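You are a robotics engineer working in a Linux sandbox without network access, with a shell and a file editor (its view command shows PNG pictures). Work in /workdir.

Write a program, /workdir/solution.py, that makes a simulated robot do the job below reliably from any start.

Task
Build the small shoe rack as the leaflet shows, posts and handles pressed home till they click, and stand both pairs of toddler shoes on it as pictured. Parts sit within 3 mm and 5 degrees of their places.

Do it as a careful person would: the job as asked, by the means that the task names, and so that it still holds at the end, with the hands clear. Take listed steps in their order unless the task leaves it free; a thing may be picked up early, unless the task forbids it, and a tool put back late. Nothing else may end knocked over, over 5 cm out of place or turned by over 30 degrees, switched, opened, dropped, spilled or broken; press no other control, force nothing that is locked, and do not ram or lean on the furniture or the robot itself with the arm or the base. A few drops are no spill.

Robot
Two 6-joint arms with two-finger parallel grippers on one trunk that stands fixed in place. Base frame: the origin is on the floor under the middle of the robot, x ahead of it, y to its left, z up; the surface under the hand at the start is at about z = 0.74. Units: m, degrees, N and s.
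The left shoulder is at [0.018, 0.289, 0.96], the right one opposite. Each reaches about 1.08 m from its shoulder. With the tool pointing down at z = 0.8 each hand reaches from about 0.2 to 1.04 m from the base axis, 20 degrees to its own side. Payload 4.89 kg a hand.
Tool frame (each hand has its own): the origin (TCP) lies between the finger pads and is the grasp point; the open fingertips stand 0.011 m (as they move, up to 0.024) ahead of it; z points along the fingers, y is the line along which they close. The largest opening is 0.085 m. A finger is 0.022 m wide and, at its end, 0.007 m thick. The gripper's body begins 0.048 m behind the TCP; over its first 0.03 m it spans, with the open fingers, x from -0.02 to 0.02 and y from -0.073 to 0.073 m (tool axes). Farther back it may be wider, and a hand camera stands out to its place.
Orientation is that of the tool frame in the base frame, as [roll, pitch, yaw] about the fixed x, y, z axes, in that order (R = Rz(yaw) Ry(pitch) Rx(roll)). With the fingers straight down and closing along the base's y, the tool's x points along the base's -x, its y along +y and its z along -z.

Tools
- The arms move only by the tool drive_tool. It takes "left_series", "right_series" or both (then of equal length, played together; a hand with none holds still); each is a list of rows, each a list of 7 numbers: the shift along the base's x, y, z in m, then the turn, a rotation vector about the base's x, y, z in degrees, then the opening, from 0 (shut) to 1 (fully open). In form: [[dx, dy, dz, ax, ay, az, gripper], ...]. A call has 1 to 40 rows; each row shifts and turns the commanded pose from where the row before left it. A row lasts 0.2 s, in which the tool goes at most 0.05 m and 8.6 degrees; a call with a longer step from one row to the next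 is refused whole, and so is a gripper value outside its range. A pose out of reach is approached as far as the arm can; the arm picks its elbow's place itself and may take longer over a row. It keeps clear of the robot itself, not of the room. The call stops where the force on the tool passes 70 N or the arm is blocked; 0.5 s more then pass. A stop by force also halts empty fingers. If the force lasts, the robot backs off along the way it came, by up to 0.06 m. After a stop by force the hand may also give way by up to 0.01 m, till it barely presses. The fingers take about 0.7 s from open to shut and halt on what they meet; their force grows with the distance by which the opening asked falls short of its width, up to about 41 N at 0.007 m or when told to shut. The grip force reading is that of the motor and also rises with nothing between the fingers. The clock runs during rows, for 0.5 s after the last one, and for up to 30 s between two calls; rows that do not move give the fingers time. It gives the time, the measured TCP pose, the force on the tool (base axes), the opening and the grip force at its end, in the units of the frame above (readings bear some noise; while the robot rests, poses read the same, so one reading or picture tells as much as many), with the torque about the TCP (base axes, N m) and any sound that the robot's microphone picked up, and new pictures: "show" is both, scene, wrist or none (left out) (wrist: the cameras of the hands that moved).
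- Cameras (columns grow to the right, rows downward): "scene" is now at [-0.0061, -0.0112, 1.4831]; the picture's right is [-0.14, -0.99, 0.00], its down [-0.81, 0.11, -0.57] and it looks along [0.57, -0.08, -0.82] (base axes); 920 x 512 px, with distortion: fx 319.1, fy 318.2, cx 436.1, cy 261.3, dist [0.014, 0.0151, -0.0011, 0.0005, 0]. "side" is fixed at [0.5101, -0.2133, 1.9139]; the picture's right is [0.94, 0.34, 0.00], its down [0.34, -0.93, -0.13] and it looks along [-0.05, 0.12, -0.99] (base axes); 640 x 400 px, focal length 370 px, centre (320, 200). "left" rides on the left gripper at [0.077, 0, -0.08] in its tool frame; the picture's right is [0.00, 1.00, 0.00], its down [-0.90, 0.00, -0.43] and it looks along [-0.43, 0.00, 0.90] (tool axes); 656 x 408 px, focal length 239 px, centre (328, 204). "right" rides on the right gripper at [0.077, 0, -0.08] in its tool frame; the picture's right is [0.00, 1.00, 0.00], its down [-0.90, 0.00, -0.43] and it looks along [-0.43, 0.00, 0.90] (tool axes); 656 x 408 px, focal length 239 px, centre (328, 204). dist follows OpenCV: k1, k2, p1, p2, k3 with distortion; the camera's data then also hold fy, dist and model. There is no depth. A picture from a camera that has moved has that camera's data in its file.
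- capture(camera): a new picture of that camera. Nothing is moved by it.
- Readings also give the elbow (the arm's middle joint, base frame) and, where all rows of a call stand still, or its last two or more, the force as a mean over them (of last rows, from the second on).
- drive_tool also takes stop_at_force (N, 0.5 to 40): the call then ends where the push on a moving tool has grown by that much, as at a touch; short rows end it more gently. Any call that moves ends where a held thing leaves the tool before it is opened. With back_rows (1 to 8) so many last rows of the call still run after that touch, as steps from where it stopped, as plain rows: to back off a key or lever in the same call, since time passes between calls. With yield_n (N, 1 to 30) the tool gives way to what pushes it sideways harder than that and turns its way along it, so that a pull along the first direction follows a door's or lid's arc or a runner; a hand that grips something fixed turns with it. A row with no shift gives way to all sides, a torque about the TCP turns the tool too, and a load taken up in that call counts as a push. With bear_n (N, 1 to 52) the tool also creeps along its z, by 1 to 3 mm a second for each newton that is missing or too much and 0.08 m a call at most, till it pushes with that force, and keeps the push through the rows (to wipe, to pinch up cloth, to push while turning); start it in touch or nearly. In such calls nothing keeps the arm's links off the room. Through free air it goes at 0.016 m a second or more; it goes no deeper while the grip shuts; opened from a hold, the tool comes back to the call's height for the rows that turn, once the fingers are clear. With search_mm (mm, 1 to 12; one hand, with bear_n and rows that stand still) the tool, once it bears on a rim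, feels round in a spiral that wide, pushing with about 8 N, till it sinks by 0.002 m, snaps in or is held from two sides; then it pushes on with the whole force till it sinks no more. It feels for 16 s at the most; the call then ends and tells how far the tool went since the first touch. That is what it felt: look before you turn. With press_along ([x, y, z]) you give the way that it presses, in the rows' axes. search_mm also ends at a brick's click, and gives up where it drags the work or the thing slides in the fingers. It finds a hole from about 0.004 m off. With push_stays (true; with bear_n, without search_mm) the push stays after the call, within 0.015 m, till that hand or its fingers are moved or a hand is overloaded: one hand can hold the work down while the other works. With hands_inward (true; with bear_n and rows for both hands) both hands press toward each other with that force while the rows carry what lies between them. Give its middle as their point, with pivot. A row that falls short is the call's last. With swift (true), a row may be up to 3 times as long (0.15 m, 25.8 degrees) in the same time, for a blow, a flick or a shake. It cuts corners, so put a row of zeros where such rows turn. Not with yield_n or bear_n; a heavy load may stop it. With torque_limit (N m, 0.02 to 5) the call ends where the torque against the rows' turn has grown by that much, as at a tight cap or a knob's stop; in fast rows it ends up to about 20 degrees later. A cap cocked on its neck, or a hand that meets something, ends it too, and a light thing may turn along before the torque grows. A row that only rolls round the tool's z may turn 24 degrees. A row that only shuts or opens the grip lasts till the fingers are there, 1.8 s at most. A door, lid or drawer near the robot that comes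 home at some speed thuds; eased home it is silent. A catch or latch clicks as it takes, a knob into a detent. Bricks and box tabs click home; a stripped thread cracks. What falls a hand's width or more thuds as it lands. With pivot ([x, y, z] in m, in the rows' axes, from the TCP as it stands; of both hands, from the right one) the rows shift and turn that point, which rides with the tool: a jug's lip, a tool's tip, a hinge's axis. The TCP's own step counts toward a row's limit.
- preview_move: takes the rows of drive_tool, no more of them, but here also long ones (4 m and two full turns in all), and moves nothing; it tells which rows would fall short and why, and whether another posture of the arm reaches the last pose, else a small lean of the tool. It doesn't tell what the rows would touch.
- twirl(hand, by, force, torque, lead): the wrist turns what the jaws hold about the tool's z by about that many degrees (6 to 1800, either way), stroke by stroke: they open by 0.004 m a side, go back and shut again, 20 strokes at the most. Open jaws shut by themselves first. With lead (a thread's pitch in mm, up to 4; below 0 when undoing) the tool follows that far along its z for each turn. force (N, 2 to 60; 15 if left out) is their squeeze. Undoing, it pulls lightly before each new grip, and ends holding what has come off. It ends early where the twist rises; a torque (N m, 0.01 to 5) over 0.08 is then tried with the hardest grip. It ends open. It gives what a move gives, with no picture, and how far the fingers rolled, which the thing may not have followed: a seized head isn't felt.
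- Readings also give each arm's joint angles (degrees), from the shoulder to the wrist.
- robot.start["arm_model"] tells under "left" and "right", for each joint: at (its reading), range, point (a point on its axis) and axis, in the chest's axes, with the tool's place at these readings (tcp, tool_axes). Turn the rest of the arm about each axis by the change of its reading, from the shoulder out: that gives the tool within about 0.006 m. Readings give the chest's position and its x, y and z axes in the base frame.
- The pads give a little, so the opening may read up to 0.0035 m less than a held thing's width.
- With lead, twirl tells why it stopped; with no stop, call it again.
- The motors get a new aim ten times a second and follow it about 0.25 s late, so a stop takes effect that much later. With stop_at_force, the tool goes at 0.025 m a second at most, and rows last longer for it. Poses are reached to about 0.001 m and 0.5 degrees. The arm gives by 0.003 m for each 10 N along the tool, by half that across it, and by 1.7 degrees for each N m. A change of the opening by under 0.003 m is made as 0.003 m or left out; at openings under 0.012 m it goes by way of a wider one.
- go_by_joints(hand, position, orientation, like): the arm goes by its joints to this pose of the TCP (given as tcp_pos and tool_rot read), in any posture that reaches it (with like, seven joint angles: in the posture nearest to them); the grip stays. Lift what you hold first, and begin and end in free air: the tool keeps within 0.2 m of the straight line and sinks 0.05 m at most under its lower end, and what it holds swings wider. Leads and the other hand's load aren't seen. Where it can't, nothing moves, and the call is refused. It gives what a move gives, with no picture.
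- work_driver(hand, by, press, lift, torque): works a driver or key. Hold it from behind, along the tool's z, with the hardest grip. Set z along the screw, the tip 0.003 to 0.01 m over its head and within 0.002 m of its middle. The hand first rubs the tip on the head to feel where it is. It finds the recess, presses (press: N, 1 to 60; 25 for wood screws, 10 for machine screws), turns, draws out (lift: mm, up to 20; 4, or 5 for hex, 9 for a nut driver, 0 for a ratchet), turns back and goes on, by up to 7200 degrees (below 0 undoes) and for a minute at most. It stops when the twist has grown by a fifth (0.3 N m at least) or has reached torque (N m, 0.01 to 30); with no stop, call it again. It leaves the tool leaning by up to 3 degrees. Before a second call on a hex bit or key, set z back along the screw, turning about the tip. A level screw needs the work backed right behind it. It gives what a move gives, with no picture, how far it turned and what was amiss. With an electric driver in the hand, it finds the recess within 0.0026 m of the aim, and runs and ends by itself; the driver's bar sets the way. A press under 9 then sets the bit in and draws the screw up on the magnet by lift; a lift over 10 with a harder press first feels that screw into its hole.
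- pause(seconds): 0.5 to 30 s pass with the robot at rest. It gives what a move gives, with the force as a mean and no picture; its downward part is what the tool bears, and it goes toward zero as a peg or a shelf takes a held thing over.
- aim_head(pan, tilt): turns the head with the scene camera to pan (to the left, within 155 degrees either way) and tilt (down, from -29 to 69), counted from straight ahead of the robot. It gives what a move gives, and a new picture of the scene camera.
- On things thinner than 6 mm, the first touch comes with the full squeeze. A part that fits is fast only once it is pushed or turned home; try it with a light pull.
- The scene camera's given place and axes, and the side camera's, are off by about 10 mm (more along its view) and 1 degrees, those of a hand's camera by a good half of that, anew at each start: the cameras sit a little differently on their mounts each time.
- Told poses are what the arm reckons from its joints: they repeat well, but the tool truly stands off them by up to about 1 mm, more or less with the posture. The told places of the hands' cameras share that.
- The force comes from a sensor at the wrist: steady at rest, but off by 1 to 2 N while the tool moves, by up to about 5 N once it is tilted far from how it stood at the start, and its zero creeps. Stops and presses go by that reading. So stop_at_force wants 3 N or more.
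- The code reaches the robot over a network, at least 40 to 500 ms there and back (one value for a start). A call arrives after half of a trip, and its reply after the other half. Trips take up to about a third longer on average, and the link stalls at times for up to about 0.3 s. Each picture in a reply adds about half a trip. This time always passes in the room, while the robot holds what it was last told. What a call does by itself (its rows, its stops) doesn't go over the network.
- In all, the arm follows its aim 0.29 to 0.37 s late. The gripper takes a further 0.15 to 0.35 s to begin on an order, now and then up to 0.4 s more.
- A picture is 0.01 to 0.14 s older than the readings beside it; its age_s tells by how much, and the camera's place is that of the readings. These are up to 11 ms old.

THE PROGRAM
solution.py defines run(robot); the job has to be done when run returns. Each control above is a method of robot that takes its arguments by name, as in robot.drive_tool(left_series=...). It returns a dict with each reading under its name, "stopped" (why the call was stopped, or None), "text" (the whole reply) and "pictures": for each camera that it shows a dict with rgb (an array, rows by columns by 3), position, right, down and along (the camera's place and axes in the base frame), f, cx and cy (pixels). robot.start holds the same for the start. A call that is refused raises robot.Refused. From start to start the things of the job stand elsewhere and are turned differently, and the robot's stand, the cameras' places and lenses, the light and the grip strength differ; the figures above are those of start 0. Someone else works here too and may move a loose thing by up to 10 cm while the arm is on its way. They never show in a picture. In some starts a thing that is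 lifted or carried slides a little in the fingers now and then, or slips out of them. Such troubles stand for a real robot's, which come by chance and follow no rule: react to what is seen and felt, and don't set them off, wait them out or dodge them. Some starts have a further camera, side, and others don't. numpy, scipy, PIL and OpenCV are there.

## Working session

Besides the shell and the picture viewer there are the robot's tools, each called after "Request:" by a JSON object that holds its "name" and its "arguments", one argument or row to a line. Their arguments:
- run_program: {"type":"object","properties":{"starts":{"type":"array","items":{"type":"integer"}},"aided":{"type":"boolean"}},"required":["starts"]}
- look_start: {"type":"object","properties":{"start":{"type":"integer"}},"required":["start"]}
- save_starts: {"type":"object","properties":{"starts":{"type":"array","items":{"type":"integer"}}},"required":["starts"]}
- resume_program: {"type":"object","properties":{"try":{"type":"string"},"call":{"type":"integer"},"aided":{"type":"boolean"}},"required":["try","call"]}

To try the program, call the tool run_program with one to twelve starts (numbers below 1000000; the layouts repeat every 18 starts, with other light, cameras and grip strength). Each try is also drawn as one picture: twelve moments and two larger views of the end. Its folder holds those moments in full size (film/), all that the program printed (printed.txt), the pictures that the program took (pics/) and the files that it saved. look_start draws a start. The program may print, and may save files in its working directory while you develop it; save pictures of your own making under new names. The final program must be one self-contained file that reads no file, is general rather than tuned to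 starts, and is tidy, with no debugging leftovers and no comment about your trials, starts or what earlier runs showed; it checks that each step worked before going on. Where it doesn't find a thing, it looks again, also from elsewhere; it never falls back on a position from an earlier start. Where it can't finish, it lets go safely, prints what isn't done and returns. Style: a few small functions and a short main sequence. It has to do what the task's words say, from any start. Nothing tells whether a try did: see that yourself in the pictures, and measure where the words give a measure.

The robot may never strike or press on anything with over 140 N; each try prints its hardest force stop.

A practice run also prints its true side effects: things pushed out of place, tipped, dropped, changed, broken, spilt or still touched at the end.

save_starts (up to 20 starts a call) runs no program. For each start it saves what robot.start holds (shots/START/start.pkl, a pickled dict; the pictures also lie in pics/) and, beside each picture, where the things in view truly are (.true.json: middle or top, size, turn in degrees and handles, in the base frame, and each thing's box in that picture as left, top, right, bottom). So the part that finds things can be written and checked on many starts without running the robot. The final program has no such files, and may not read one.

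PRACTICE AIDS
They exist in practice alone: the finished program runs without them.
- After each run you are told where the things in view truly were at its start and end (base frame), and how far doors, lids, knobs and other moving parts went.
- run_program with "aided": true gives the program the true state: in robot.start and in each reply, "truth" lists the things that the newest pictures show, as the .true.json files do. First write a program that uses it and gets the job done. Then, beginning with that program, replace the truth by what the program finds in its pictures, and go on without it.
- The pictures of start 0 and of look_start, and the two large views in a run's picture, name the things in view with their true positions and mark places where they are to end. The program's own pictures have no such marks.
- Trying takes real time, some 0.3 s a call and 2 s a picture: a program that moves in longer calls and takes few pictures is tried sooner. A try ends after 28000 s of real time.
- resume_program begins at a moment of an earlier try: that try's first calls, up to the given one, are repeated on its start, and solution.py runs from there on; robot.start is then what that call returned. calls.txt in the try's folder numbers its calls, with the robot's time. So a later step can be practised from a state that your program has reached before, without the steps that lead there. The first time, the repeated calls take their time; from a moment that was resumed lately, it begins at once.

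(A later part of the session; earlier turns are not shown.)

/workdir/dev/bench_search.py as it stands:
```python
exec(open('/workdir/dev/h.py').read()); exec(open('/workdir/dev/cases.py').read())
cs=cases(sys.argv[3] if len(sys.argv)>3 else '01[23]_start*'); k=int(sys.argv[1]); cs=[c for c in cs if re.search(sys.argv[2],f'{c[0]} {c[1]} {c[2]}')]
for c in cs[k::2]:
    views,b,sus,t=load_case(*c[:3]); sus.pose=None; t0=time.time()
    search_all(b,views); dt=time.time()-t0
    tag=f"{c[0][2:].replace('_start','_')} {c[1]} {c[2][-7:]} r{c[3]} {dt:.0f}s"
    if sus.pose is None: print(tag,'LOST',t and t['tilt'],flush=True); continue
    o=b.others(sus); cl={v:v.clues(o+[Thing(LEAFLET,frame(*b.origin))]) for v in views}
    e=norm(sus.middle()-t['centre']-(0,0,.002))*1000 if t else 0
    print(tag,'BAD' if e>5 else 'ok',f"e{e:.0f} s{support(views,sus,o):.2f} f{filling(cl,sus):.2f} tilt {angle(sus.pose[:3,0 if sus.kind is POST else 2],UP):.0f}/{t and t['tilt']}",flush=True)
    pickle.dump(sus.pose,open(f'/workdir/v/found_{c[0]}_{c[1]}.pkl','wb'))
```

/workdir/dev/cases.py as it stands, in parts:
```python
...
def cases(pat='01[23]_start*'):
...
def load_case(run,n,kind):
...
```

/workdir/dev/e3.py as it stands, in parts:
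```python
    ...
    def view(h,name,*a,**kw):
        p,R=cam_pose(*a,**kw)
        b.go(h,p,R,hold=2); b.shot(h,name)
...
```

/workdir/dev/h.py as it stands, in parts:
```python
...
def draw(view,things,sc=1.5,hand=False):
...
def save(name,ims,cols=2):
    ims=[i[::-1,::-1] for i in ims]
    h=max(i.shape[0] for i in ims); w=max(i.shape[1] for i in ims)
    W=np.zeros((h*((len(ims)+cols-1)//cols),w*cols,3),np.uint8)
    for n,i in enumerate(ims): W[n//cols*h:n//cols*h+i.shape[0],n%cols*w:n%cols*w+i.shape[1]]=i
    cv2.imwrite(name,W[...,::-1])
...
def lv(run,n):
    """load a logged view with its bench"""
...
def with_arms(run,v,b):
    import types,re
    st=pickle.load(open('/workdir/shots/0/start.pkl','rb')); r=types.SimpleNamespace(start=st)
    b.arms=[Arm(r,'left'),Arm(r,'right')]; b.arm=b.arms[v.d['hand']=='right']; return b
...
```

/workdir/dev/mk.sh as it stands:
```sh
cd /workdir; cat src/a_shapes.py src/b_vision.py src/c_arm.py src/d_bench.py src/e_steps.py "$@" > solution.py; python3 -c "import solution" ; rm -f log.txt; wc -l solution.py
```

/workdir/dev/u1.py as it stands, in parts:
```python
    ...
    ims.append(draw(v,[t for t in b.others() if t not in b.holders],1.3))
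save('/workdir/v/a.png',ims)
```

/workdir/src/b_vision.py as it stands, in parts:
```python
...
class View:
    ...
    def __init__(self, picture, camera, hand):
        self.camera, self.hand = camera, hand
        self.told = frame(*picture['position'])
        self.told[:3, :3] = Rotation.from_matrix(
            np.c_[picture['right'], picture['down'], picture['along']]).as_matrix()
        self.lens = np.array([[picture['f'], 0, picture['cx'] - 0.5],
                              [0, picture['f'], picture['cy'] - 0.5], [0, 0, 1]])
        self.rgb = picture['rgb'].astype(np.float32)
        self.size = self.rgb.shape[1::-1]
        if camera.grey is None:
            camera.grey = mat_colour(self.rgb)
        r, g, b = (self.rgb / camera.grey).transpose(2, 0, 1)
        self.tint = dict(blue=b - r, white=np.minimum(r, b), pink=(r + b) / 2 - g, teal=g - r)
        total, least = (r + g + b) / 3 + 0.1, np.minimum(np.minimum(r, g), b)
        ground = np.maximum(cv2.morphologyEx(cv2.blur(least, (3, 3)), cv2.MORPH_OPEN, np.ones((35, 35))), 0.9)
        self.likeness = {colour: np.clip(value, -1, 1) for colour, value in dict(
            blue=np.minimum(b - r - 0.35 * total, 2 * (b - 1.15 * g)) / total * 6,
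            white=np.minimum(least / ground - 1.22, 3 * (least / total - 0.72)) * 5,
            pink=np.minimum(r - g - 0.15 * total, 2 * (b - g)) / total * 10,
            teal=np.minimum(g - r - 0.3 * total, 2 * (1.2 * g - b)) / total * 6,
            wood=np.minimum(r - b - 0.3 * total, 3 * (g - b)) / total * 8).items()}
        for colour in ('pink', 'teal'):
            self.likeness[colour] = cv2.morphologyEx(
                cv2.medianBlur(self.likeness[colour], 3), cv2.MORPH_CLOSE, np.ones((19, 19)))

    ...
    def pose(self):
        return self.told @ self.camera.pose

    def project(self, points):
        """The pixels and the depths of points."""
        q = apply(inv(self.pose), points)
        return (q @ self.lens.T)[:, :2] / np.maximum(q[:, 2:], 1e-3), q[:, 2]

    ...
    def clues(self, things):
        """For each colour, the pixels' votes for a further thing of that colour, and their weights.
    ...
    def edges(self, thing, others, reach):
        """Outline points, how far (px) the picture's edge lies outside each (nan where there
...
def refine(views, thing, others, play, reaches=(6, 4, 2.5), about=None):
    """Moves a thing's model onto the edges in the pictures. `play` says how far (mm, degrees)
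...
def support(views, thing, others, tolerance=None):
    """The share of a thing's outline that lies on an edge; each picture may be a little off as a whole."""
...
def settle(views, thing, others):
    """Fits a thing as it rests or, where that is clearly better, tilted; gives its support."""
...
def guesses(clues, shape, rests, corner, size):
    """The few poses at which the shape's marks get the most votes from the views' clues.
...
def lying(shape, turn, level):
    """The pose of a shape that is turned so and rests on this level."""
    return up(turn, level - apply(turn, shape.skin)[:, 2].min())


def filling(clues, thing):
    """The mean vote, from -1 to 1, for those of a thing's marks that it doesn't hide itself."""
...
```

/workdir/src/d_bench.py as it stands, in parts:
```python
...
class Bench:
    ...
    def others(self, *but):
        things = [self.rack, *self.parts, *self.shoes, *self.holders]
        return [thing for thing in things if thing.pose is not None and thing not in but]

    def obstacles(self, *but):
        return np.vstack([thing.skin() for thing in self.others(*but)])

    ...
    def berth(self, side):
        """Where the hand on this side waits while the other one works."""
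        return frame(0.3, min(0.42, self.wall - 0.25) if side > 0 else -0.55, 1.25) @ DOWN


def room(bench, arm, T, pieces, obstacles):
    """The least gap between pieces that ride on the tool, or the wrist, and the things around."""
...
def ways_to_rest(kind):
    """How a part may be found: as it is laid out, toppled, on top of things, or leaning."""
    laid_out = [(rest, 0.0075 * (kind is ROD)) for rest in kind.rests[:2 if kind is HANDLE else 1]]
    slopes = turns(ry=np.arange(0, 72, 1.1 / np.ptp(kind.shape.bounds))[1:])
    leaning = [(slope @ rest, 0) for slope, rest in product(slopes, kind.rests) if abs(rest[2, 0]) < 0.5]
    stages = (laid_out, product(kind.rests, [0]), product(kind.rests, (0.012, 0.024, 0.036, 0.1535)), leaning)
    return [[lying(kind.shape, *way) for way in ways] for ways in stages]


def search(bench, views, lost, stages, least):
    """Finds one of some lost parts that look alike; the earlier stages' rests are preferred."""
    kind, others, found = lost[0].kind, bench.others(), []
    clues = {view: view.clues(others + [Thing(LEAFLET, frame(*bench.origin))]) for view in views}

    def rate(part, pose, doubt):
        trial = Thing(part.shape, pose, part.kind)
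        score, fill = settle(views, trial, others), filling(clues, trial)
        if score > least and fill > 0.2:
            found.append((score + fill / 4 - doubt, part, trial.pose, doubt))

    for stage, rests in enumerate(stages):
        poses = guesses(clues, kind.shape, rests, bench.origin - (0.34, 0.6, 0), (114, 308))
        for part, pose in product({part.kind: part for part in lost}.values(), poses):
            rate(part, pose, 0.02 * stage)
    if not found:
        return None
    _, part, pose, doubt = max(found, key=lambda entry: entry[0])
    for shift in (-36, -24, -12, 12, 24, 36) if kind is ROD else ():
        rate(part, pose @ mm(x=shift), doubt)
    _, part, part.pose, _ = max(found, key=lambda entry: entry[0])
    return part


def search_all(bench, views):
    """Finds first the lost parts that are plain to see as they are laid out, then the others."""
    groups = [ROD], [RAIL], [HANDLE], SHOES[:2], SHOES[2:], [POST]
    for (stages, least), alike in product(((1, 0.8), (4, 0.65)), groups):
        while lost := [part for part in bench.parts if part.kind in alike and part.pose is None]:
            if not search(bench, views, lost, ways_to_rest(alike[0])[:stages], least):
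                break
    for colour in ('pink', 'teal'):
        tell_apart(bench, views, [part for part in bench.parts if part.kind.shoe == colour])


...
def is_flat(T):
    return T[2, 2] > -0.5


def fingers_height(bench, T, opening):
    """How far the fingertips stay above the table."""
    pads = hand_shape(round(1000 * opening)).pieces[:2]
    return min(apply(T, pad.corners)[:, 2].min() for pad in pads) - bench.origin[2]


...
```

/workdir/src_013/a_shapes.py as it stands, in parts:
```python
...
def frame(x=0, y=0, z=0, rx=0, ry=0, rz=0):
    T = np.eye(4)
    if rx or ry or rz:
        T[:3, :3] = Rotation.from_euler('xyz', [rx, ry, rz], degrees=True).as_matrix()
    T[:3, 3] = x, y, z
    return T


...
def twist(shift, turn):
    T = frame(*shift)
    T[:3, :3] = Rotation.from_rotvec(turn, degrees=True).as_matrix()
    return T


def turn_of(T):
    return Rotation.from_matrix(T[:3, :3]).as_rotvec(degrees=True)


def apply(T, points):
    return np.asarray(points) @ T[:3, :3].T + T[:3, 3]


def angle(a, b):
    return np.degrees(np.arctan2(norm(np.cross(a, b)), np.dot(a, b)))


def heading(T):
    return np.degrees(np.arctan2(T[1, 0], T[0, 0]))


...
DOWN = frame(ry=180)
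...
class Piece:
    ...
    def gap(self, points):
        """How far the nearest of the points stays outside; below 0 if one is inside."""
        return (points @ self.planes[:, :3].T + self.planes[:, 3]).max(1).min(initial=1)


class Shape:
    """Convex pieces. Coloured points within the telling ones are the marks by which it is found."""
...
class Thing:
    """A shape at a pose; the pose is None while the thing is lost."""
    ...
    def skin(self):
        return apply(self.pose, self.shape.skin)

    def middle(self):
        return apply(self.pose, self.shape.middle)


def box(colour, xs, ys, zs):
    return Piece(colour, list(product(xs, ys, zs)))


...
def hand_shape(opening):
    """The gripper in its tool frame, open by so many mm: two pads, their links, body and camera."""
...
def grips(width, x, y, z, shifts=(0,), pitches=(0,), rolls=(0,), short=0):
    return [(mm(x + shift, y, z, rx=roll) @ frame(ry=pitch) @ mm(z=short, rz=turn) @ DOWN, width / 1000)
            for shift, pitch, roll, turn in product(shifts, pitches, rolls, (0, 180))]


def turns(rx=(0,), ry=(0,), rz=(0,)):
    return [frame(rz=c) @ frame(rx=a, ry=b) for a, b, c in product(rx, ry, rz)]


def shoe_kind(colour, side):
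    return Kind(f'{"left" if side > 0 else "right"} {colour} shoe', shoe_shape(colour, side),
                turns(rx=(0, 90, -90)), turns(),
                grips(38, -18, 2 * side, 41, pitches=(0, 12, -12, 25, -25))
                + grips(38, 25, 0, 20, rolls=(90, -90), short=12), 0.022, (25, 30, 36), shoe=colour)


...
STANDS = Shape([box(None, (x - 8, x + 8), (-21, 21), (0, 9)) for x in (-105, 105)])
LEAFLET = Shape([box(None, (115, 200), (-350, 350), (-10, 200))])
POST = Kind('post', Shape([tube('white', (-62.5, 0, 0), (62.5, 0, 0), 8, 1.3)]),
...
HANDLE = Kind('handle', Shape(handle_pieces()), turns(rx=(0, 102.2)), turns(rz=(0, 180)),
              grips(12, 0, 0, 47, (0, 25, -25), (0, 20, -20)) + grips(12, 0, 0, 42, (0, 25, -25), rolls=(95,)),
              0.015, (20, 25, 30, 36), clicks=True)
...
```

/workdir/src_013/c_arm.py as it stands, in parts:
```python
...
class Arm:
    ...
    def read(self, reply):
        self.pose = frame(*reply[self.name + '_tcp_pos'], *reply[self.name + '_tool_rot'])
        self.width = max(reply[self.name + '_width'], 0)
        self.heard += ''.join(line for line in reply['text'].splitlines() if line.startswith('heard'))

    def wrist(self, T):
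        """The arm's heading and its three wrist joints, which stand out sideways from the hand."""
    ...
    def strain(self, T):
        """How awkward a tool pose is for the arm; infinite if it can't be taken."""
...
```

```bash
cd /workdir && cat > /tmp/a.py <<'E'
exec(open('/workdir/dev/h.py').read()); exec(open('/workdir/dev/cases.py').read())
ims=[]
for c,poses in ((('013_start25',43,'rod'),[frame(rz=-78,ry=-s) for s in (24,27,30,33,36)]),(('013_start31',40,'post'),[frame(rz=-41,ry=-13)]),(('013_start29',175,'right teal shoe'),[frame(rz=-35,rx=102)])):
    views,b,sus,t=load_case(*c); sus.pose=None; o=b.others(); print(t['centre']-b.origin)
    cl={v:v.clues(o+[Thing(LEAFLET,frame(*b.origin))]) for v in views}
    best=(0,None)
    for R in poses:
        tr=Thing(sus.shape,frame(*(np.add(t['centre'],(0,0,.002))-apply(R,sus.shape.middle)))@R,sus.kind)
        refine(views,tr,o,(3,3,3,5,5,5),(8,6,4,3,2.5)); s=support(views,tr,o)
        if s>best[0]: best=(s,tr)
    s,tr=best; print(c,s,filling(cl,tr),tr.middle()-b.origin,turn_of(tr.pose),tr.pose[2,0],tr.skin()[:,2].min()-b.origin[2],[len(v.edges(tr,o,3)[1]) for v in views])
    for v in views:
        p=v.project(tr.middle()[None])[0][0]; col=sus.shape.marks[0][0]
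        im=draw(v,[tr]+o,1).astype(float) if 0 else np.clip(v.rgb,0,255).copy()
        im[...,0]=np.where(cl[v][col][...,0]>0,255,im[...,0]); im[...,1:]=np.where(cl[v][col][...,:1]>0,0,im[...,1:]); im[...,2]=np.where(cl[v][col][...,0]<0,im[...,2]*.6+60,im[...,2])
        sz=(230,260)
        ims.append(cv2.getRectSubPix(im.astype(np.uint8),sz,(float(np.clip(p[0],115,540)),float(np.clip(p[1],130,278)))))
save('/workdir/v/a.png',ims,6)
E
python3 /tmp/a.py
```

```text
[ 0.04 -0.05  0.09]
('013_start25', 43, 'rod') 0.9720670391061452 0.4918896900404484 [ 0.04 -0.05  0.09] [-20.47 -25.03 -76.19] 0.4989924469296849 -0.00030447075781092625 [9, 49, 29, 35, 32, 20]
[-0.02 -0.23  0.02]
('013_start31', 40, 'post') 0.9375 0.8004651162790697 [-0.02 -0.23  0.02] [ -3.21 -11.99 -52.16] 0.20370082140222728 0.002442971991683862 [12, 16, 16, 19, 12, 0]
[-0.03 -0.12  0.17]
('013_start29', 175, 'right teal shoe') 0.7810650887573964 0.4738017546979687 [-0.03 -0.12  0.18] [ 97.17 -30.28 -24.96] 0.002147522868763803 0.15152822857810855 [22, 34, 0, 54, 40, 14]
```

View /workdir/v/a.png

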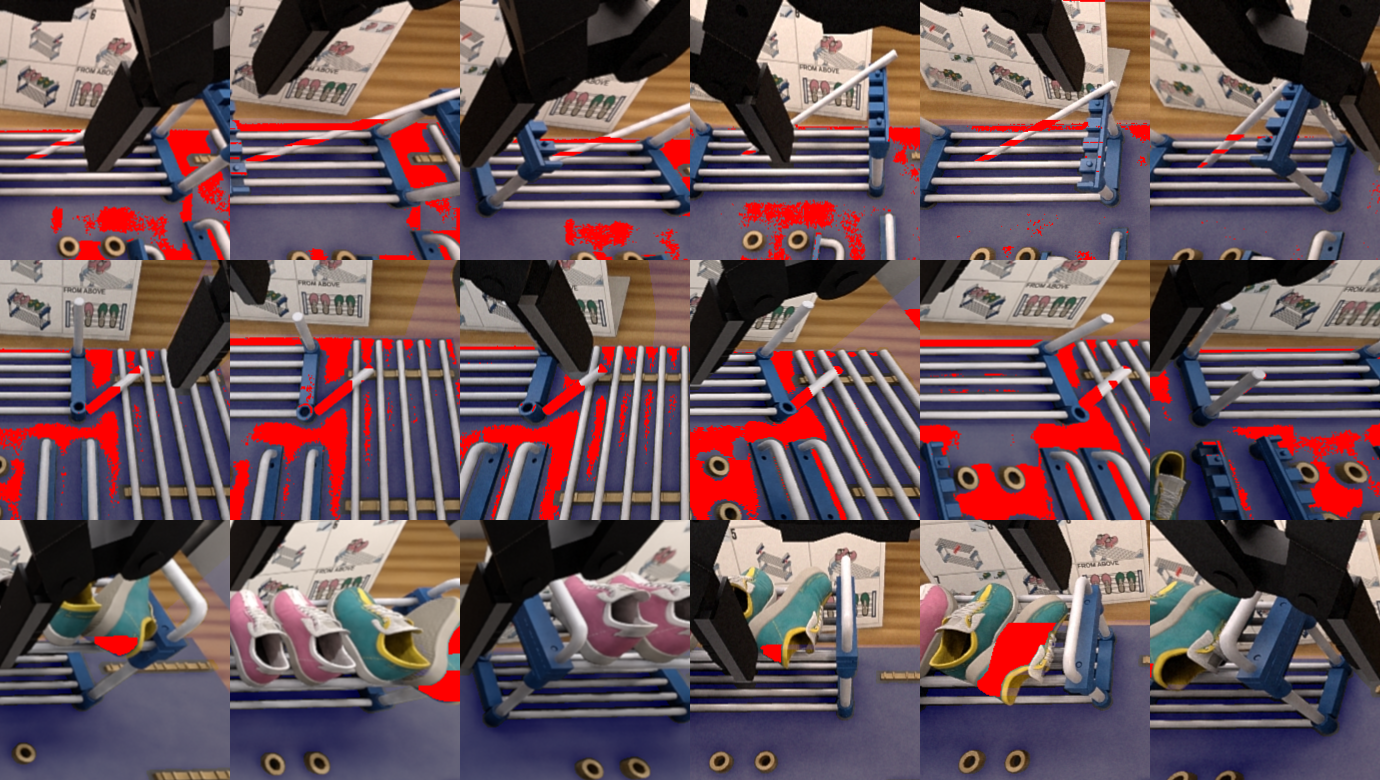

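```bash
cd /workdir && python3 - <<'E'
p='src/b_vision.py'; s=open(p).read()
s=s.replace("""        ground = np.maximum(cv2.morphologyEx(cv2.blur(least, (3, 3)), cv2.MORPH_OPEN, np.ones((35, 35))), 0.9)
""","""        ground = cv2.medianBlur(np.clip(100 * least, 90, 160).astype(np.uint8), 71) / np.float32(100)
""")
open(p,'w').write(s)
p='src/a_shapes.py'; s=open(p).read()
s=s.replace("LEAFLET = Shape([box(None,","LEAFLET = Shape([box('white',")
open(p,'w').write(s)
E
python3 /tmp/a.py; export OMP_NUM_THREADS=1; P='31 40|25 43|29 175|29 79|27 107|23 63|post'; python3 dev/bench_search.py 0 "$P" > /tmp/s0 2>&1 & python3 dev/bench_search.py 1 "$P" > /tmp/s1 2>&1; wait; cat /tmp/s0 /tmp/s1 | sort
```

```text
[ 0.04 -0.05  0.09]
('013_start25', 43, 'rod') 0.9720670391061452 0.43127343414026664 [ 0.04 -0.05  0.09] [-20.47 -25.03 -76.19] 0.4989924469296849 -0.00030447075781092625 [9, 49, 29, 35, 32, 20]
[-0.02 -0.23  0.02]
('013_start31', 40, 'post') 0.9375 0.8004651162790697 [-0.02 -0.23  0.02] [ -3.21 -11.99 -52.16] 0.20370082140222728 0.002442971991683862 [12, 16, 16, 19, 12, 0]
[-0.03 -0.12  0.17]
('013_start29', 175, 'right teal shoe') 0.7810650887573964 0.69819748788685 [-0.03 -0.12  0.18] [ 97.17 -30.28 -24.96] 0.002147522868763803 0.15152822857810855 [22, 34, 0, 54, 40, 14]
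3_20 23 post r4 4s ok e1 s0.94 f0.51 tilt 0/0
3_20 34 post r9 11s ok e1 s0.94 f0.85 tilt 90/90
3_22 23 post r15 10s ok e2 s0.94 f0.78 tilt 90/90
3_23 32 post r3 5s ok e0 s0.93 f0.71 tilt 0/0
3_23 63 rod r15 22s ok e1 s0.97 f0.76 tilt 32/32
3_24 26 post r15 10s ok e3 s0.96 f0.80 tilt 73/107
3_25 43 rod r15 19s ok e3 s0.96 f0.45 tilt 30/38
3_26 23 post r4 5s ok e2 s0.86 f0.66 tilt 0/0
3_27 107 nk shoe r3 41s BAD e6 s0.69 f0.51 tilt 1/12
3_28 26 post r4 4s ok e1 s0.96 f0.77 tilt 0/0
3_29 175 al shoe r15 50s LOST 102
3_29 32 post r5 9s ok e1 s0.96 f0.87 tilt 90/90
3_29 79 rod r7 7s BAD e9 s0.94 f0.79 tilt 1/2
3_30 23 post r3 4s ok e1 s0.93 f0.66 tilt 0/0
3_30 34 post r5 8s ok e1 s0.94 f0.84 tilt 90/90
3_30 80 post r7 8s ok e1 s0.93 f0.85 tilt 94/95
3_31 26 post r4 4s ok e1 s0.93 f0.74 tilt 0/0
3_31 40 post r9 11s ok e0 s0.94 f0.80 tilt 79/77
```

View /workdir/v/a.png

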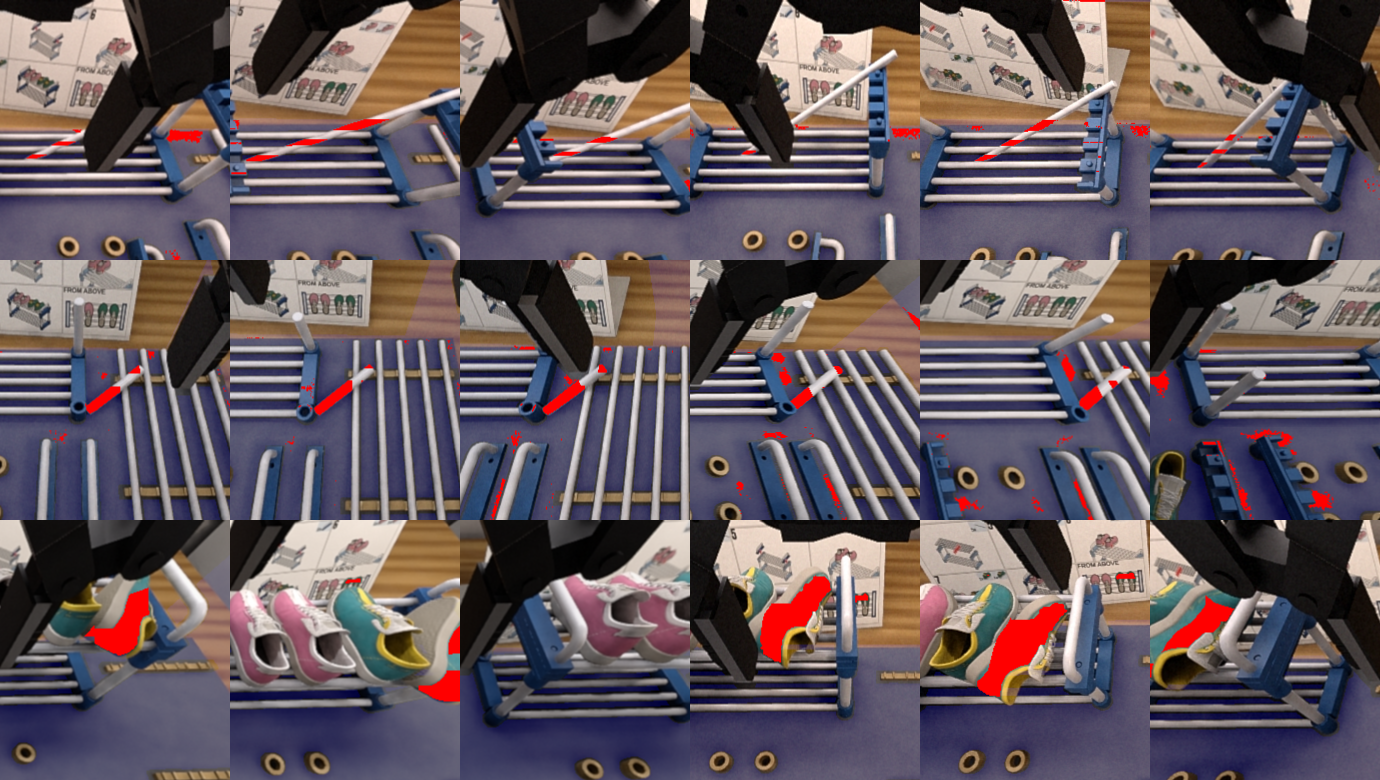

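```bash
cd /workdir && python3 - <<'E'
p='src/d_bench.py'; s=open(p).read()
a=s.index("def search(bench"); b=s.index("def search_all(")
s=s[:a]+'''def nudged(thing):
    """Poses a little off that of a thing: a rod's along its length, others' turned about the middle."""
    if thing.kind is ROD:
        return [thing.pose @ mm(x=shift) for shift in (-24, -9, 9, 24)]
    middle = frame(*thing.shape.middle)
    return [thing.pose @ middle @ twist(0 * UP, turn) @ inv(middle) for turn in np.kron([[1], [-1]], np.diag([14, 8, 10]))]


def search(bench, views, lost, stages, least):
    """Finds one of some lost parts that look alike; the earlier stages' rests are preferred."""
    kind, others, best = lost[0].kind, bench.others(), (0, 0, None)
    clues = {view: view.clues(others + [Thing(LEAFLET, frame(*bench.origin))]) for view in views}

    def better(kind, pose, margin):
        trial = Thing(kind.shape, pose, kind)
        score, fill = settle(views, trial, others), filling(clues, trial)
        return (score + fill / 4, score, trial) if fill > 0.2 and score + fill / 4 > best[0] + margin else best

    for rests in stages:
        earlier, poses = best, guesses(clues, kind.shape, rests, bench.origin - (0.34, 0.6, 0), (114, 308))
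        for alike, pose in product({part.kind: 0 for part in lost}, poses):
            best = better(alike, pose, 0.02 * (best is earlier))
    start = None
    while best[2] is not start and (best[1] < 0.85 or kind is ROD):
        start = best[2]
        for pose in nudged(start):
            best = better(start.kind, pose, 0.005 if kind is ROD else 0.02)
    if best[1] > least:
        next(part for part in lost if part.kind is best[2].kind).pose = best[2].pose
    return best[1] > least


'''+s[b:]
open(p,'w').write(s)
E
export OMP_NUM_THREADS=1; P='.'; python3 dev/bench_search.py 0 "$P" > /tmp/s0 2>&1 & python3 dev/bench_search.py 1 "$P" > /tmp/s1 2>&1; wait; cat /tmp/s0 /tmp/s1 | grep -v " ok " ; echo; cat /tmp/s0 /tmp/s1 | grep " ok " | grep "shoe\|e[45]" | sort | cut -c1-70
```

```text
3_23 90 rod r3 6s BAD e336 s0.98 f0.78 tilt 0/32
3_25 51 rod r4 7s BAD e289 s0.98 f0.83 tilt 0/37
3_27 107 nk shoe r3 51s BAD e6 s0.69 f0.51 tilt 1/12
3_23 78 rod r3 5s BAD e297 s0.98 f0.84 tilt 0/32
3_28 136 al shoe r15 64s BAD e48 s0.72 f0.24 tilt 95/10
3_29 175 al shoe r15 58s LOST 102

3_24 132 nk shoe r9 8s ok e2 s0.89 f0.67 tilt 1/0
3_24 144 nk shoe r3 4s ok e1 s0.92 f0.52 tilt 10/11
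3_24 160 al shoe r15 24s ok e0 s0.95 f0.30 tilt 118/118
3_26 129 nk shoe r4 9s ok e1 s0.85 f0.58 tilt 0/0
3_26 141 nk shoe r7 12s ok e2 s0.82 f0.51 tilt 3/0
3_26 153 al shoe r9 55s ok e3 s0.80 f0.44 tilt 2/0
3_26 169 al shoe r7 4s ok e2 s0.84 f0.48 tilt 2/0
3_26 71 rod r9 7s ok e4 s0.97 f0.75 tilt 0/137
3_27 119 nk shoe r3 5s ok e3 s0.87 f0.61 tilt 2/0
3_27 135 al shoe r5 5s ok e1 s0.82 f0.46 tilt 2/0
3_28 120 nk shoe r6 8s ok e0 s0.86 f0.59 tilt 1/0
3_29 140 nk shoe r12 54s ok e2 s0.67 f0.75 tilt 2/0
3_29 159 nk shoe r7 5s ok e2 s0.83 f0.57 tilt 2/0
```

```bash
cd /workdir && cat > /tmp/a.py <<'E'
exec(open('/workdir/dev/h.py').read()); exec(open('/workdir/dev/cases.py').read())
views,b,sus,t=load_case('013_start29',175,'right teal shoe'); sus.pose=None; o=b.others()
cl={v:v.clues(o+[Thing(LEAFLET,frame(*b.origin))]) for v in views}
for rests in (ways_to_rest(sus.kind)[2],[lying(sus.shape,frame(rx=a),0.1535) for a in (90,)],[lying(sus.shape,frame(rx=a),0.1535) for a in (105,)]):
  for p in guesses(cl,sus.shape,rests,b.origin-(0.34,0.6,0),(114,308))[:6]:
    tr=Thing(sus.shape,p,sus.kind); a=((tr.middle()-t['centre'])*1000).round(),round(heading(p)),round(angle(p[:3,2],UP)),round(filling(cl,tr),2); s=settle(views,tr,o)
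    print(*a,'->',((tr.middle()-t['centre'])*1000).round(),round(heading(tr.pose)),round(angle(tr.pose[:3,2],UP)),round(s,2),round(filling(cl,tr),2))
  print()
E
python3 /tmp/a.py; grep -o "tilt [0-9]*/[0-9]*" runs/01[23]_start*/log.txt | awk -F/ '$NF>60 && $NF<170' | wc -l
```

```text
[  93.   88. -122.] -18 90 0.07 -> [  99.   79. -122.] -17 90 0.25 0.09
[21. 12. 12.] -26 0 0.57 -> [26. 13. 12.] -34 1 0.32 0.5
[ 101.   88. -122.] 0 90 0.22 -> [  98.   86. -121.] -1 89 0.3 0.23
[  89.   80. -110.] -18 90 0.07 -> [  92.   73. -110.] -15 88 0.37 0.12
[  81.   76. -106.] -35 0 0.48 -> [  92.   67. -106.] -39 0 0.34 0.44
[ 101.   96. -134.] -18 90 0.07 -> [ 111.   84. -134.] -16 90 0.33 0.12

[ 5. 24.  8.] 149 90 0.46 -> [12. 21.  8.] 150 90 0.29 0.29
[ 1. 20.  8.] 132 90 0.51 -> [4. 7. 7.] 133 85 0.33 0.47
[-15.   4.   8.] -35 90 0.67 -> [-0. -0.  3.] -35 98 0.76 0.68
[ 1. 20.  8.] 167 90 0.46 -> [ 8. 21.  8.] 166 86 0.31 0.41
[-7. -8.  8.] -53 90 0.58 -> [-9. -6. 10.] -50 92 0.37 0.58

[-7.  8.  2.] -35 105 0.67 -> [-0.  1.  2.] -35 102 0.78 0.71
[ 9. 20.  2.] 149 105 0.39 -> [14. 20.  3.] 156 106 0.27 0.24
[ 1. 16.  2.] 132 105 0.42 -> [ 6. 15.  5.] 138 110 0.26 0.4
[ 9. -4.  2.] -18 105 0.62 -> [0. 0. 2.] -34 102 0.77 0.71
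[ 1. 24.  2.] 167 105 0.38 -> [11. 24.  3.] 165 104 0.27 0.3

104
```

```bash
cd /workdir && python3 - <<'E'
p='src/d_bench.py'; s=open(p).read()
s=s.replace('''    """How a part may be found: as it is laid out, toppled, on top of things, or leaning."""''','''    """How a part may be found: as it is laid out, toppled, on things, on the top tier, or leaning."""''')
s=s.replace('''    stages = (laid_out, product(kind.rests, [0]), product(kind.rests, (0.012, 0.024, 0.036, 0.1535)), leaning)
    return [[lying(kind.shape, *way) for way in ways] for ways in stages]
''','''    level = [product(kind.rests, levels) for levels in ([0], [0.012, 0.024, 0.036], [0.1535])]
    return [[lying(kind.shape, *way) for way in ways] for ways in (laid_out, *level, leaning)]
''')
s=s.replace("((1, 0.8), (4, 0.65))","((1, 0.8), (None, 0.65))")
open(p,'w').write(s)
p='src/a_shapes.py'; s=open(p).read()
s=s.replace("""                turns(rx=(0, 90, -90)), turns(),
                grips(38""","""                turns(rx=(0, 102, -102)), turns(),
                grips(38""")
open(p,'w').write(s)
E
grep -h "meet the other" runs/013_start2[78]/log.txt | cut -c1-330
cat > /tmp/a.py <<'E'
exec(open('/workdir/dev/h.py').read()); exec(open('/workdir/dev/cases.py').read())
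v,b=lv('013_start27',99); with_arms('',v,b)
p=[p for p in b.parts if p.kind is HANDLE][0]; print(p.middle()-b.origin)
ob=b.obstacles(p)
for arm in b.arms:
  for n,(g,w) in enumerate(p.kind.grips):
    for tw in p.kind.twins:
        T=p.pose@tw@g
        if not is_flat(T):
            hand=hand_shape(round(1000*(w+.015))).pieces
            near=apply(inv(T),ob)
            print(arm.name,n,round(arm.strain(T),1),round(1000*fingers_height(b,T,w)),round(T[2,1],2),[round(1000*h.gap(near)) for h in hand],round(1000*room(b,arm,T,hand,ob)))
for run,n,rest,yaw in (('013_start27',80,(-.24,-.12),-45),('013_start28',99,(-.171,-.166),-45)):
    v,b=lv(run,n); with_arms('',v,b); a=b.arms[0]
    T=frame(*b.origin+(*rest,0.05),rz=yaw)@frame(rx=75)@DOWN
    print(b.origin,T[:3,3],a.wrist(T)[1],b.arms[1].shoulder,b.arms[1].wrist(b.berth(-1))[1])
E
python3 /tmp/a.py
```

```text
[255 t559]    ! ['left hand out of reach, approached as far as the arm can: row 16 (row 16: the arm would meet the other arm; short by 0.002 m and 6.0 degrees)']
[309 t830]    ! ['left hand out of reach, approached as far as the arm can: row 24 (row 24: the arm would meet the other arm; short by 0.003 m and 5.0 degrees)']
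[-0.   -0.24  0.02]
left 18 inf -8 0.19 [-4, -3, 18, 23, 37, 10, 28] -10
left 19 inf -8 -0.19 [-3, -4, 23, 18, 37, 10, 28] -10
left 20 inf -8 0.19 [20, 20, 7, 25, 37, 10, 28] -5
left 21 inf -8 -0.19 [20, 20, 25, 7, 37, 10, 28] -5
left 22 inf -9 0.19 [-3, -2, 8, 23, 37, 10, 29] -18
left 23 inf -9 -0.19 [-2, -3, 23, 8, 37, 10, 28] -18
right 18 inf -8 0.19 [-4, -3, 18, 23, 37, 10, 28] -5
right 19 0.5 -8 -0.19 [-3, -4, 23, 18, 37, 10, 28] -5
right 20 inf -8 0.19 [20, 20, 7, 25, 37, 10, 28] -5
right 21 0.5 -8 -0.19 [20, 20, 25, 7, 37, 10, 28] -5
right 22 inf -9 0.19 [-3, -2, 8, 23, 37, 10, 29] -5
right 23 0.5 -9 -0.19 [-2, -3, 23, 8, 37, 10, 28] -5
[ 0.69 -0.03  0.75] [ 0.45 -0.15  0.8 ] [[ 0.29 -0.31  0.86]
 [ 0.26 -0.25  0.94]
 [ 0.38 -0.19  0.94]] [ 0.06 -0.42  0.96] [[ 0.3  -0.55  1.49]
 [ 0.25 -0.47  1.49]
 [ 0.13 -0.54  1.49]]
[ 0.64 -0.02  0.75] [ 0.47 -0.18  0.8 ] [[ 0.3  -0.35  0.86]
 [ 0.27 -0.29  0.94]
 [ 0.39 -0.23  0.94]] [ 0.06 -0.42  0.96] [[ 0.3  -0.55  1.49]
 [ 0.25 -0.47  1.49]
 [ 0.13 -0.54  1.49]]
```

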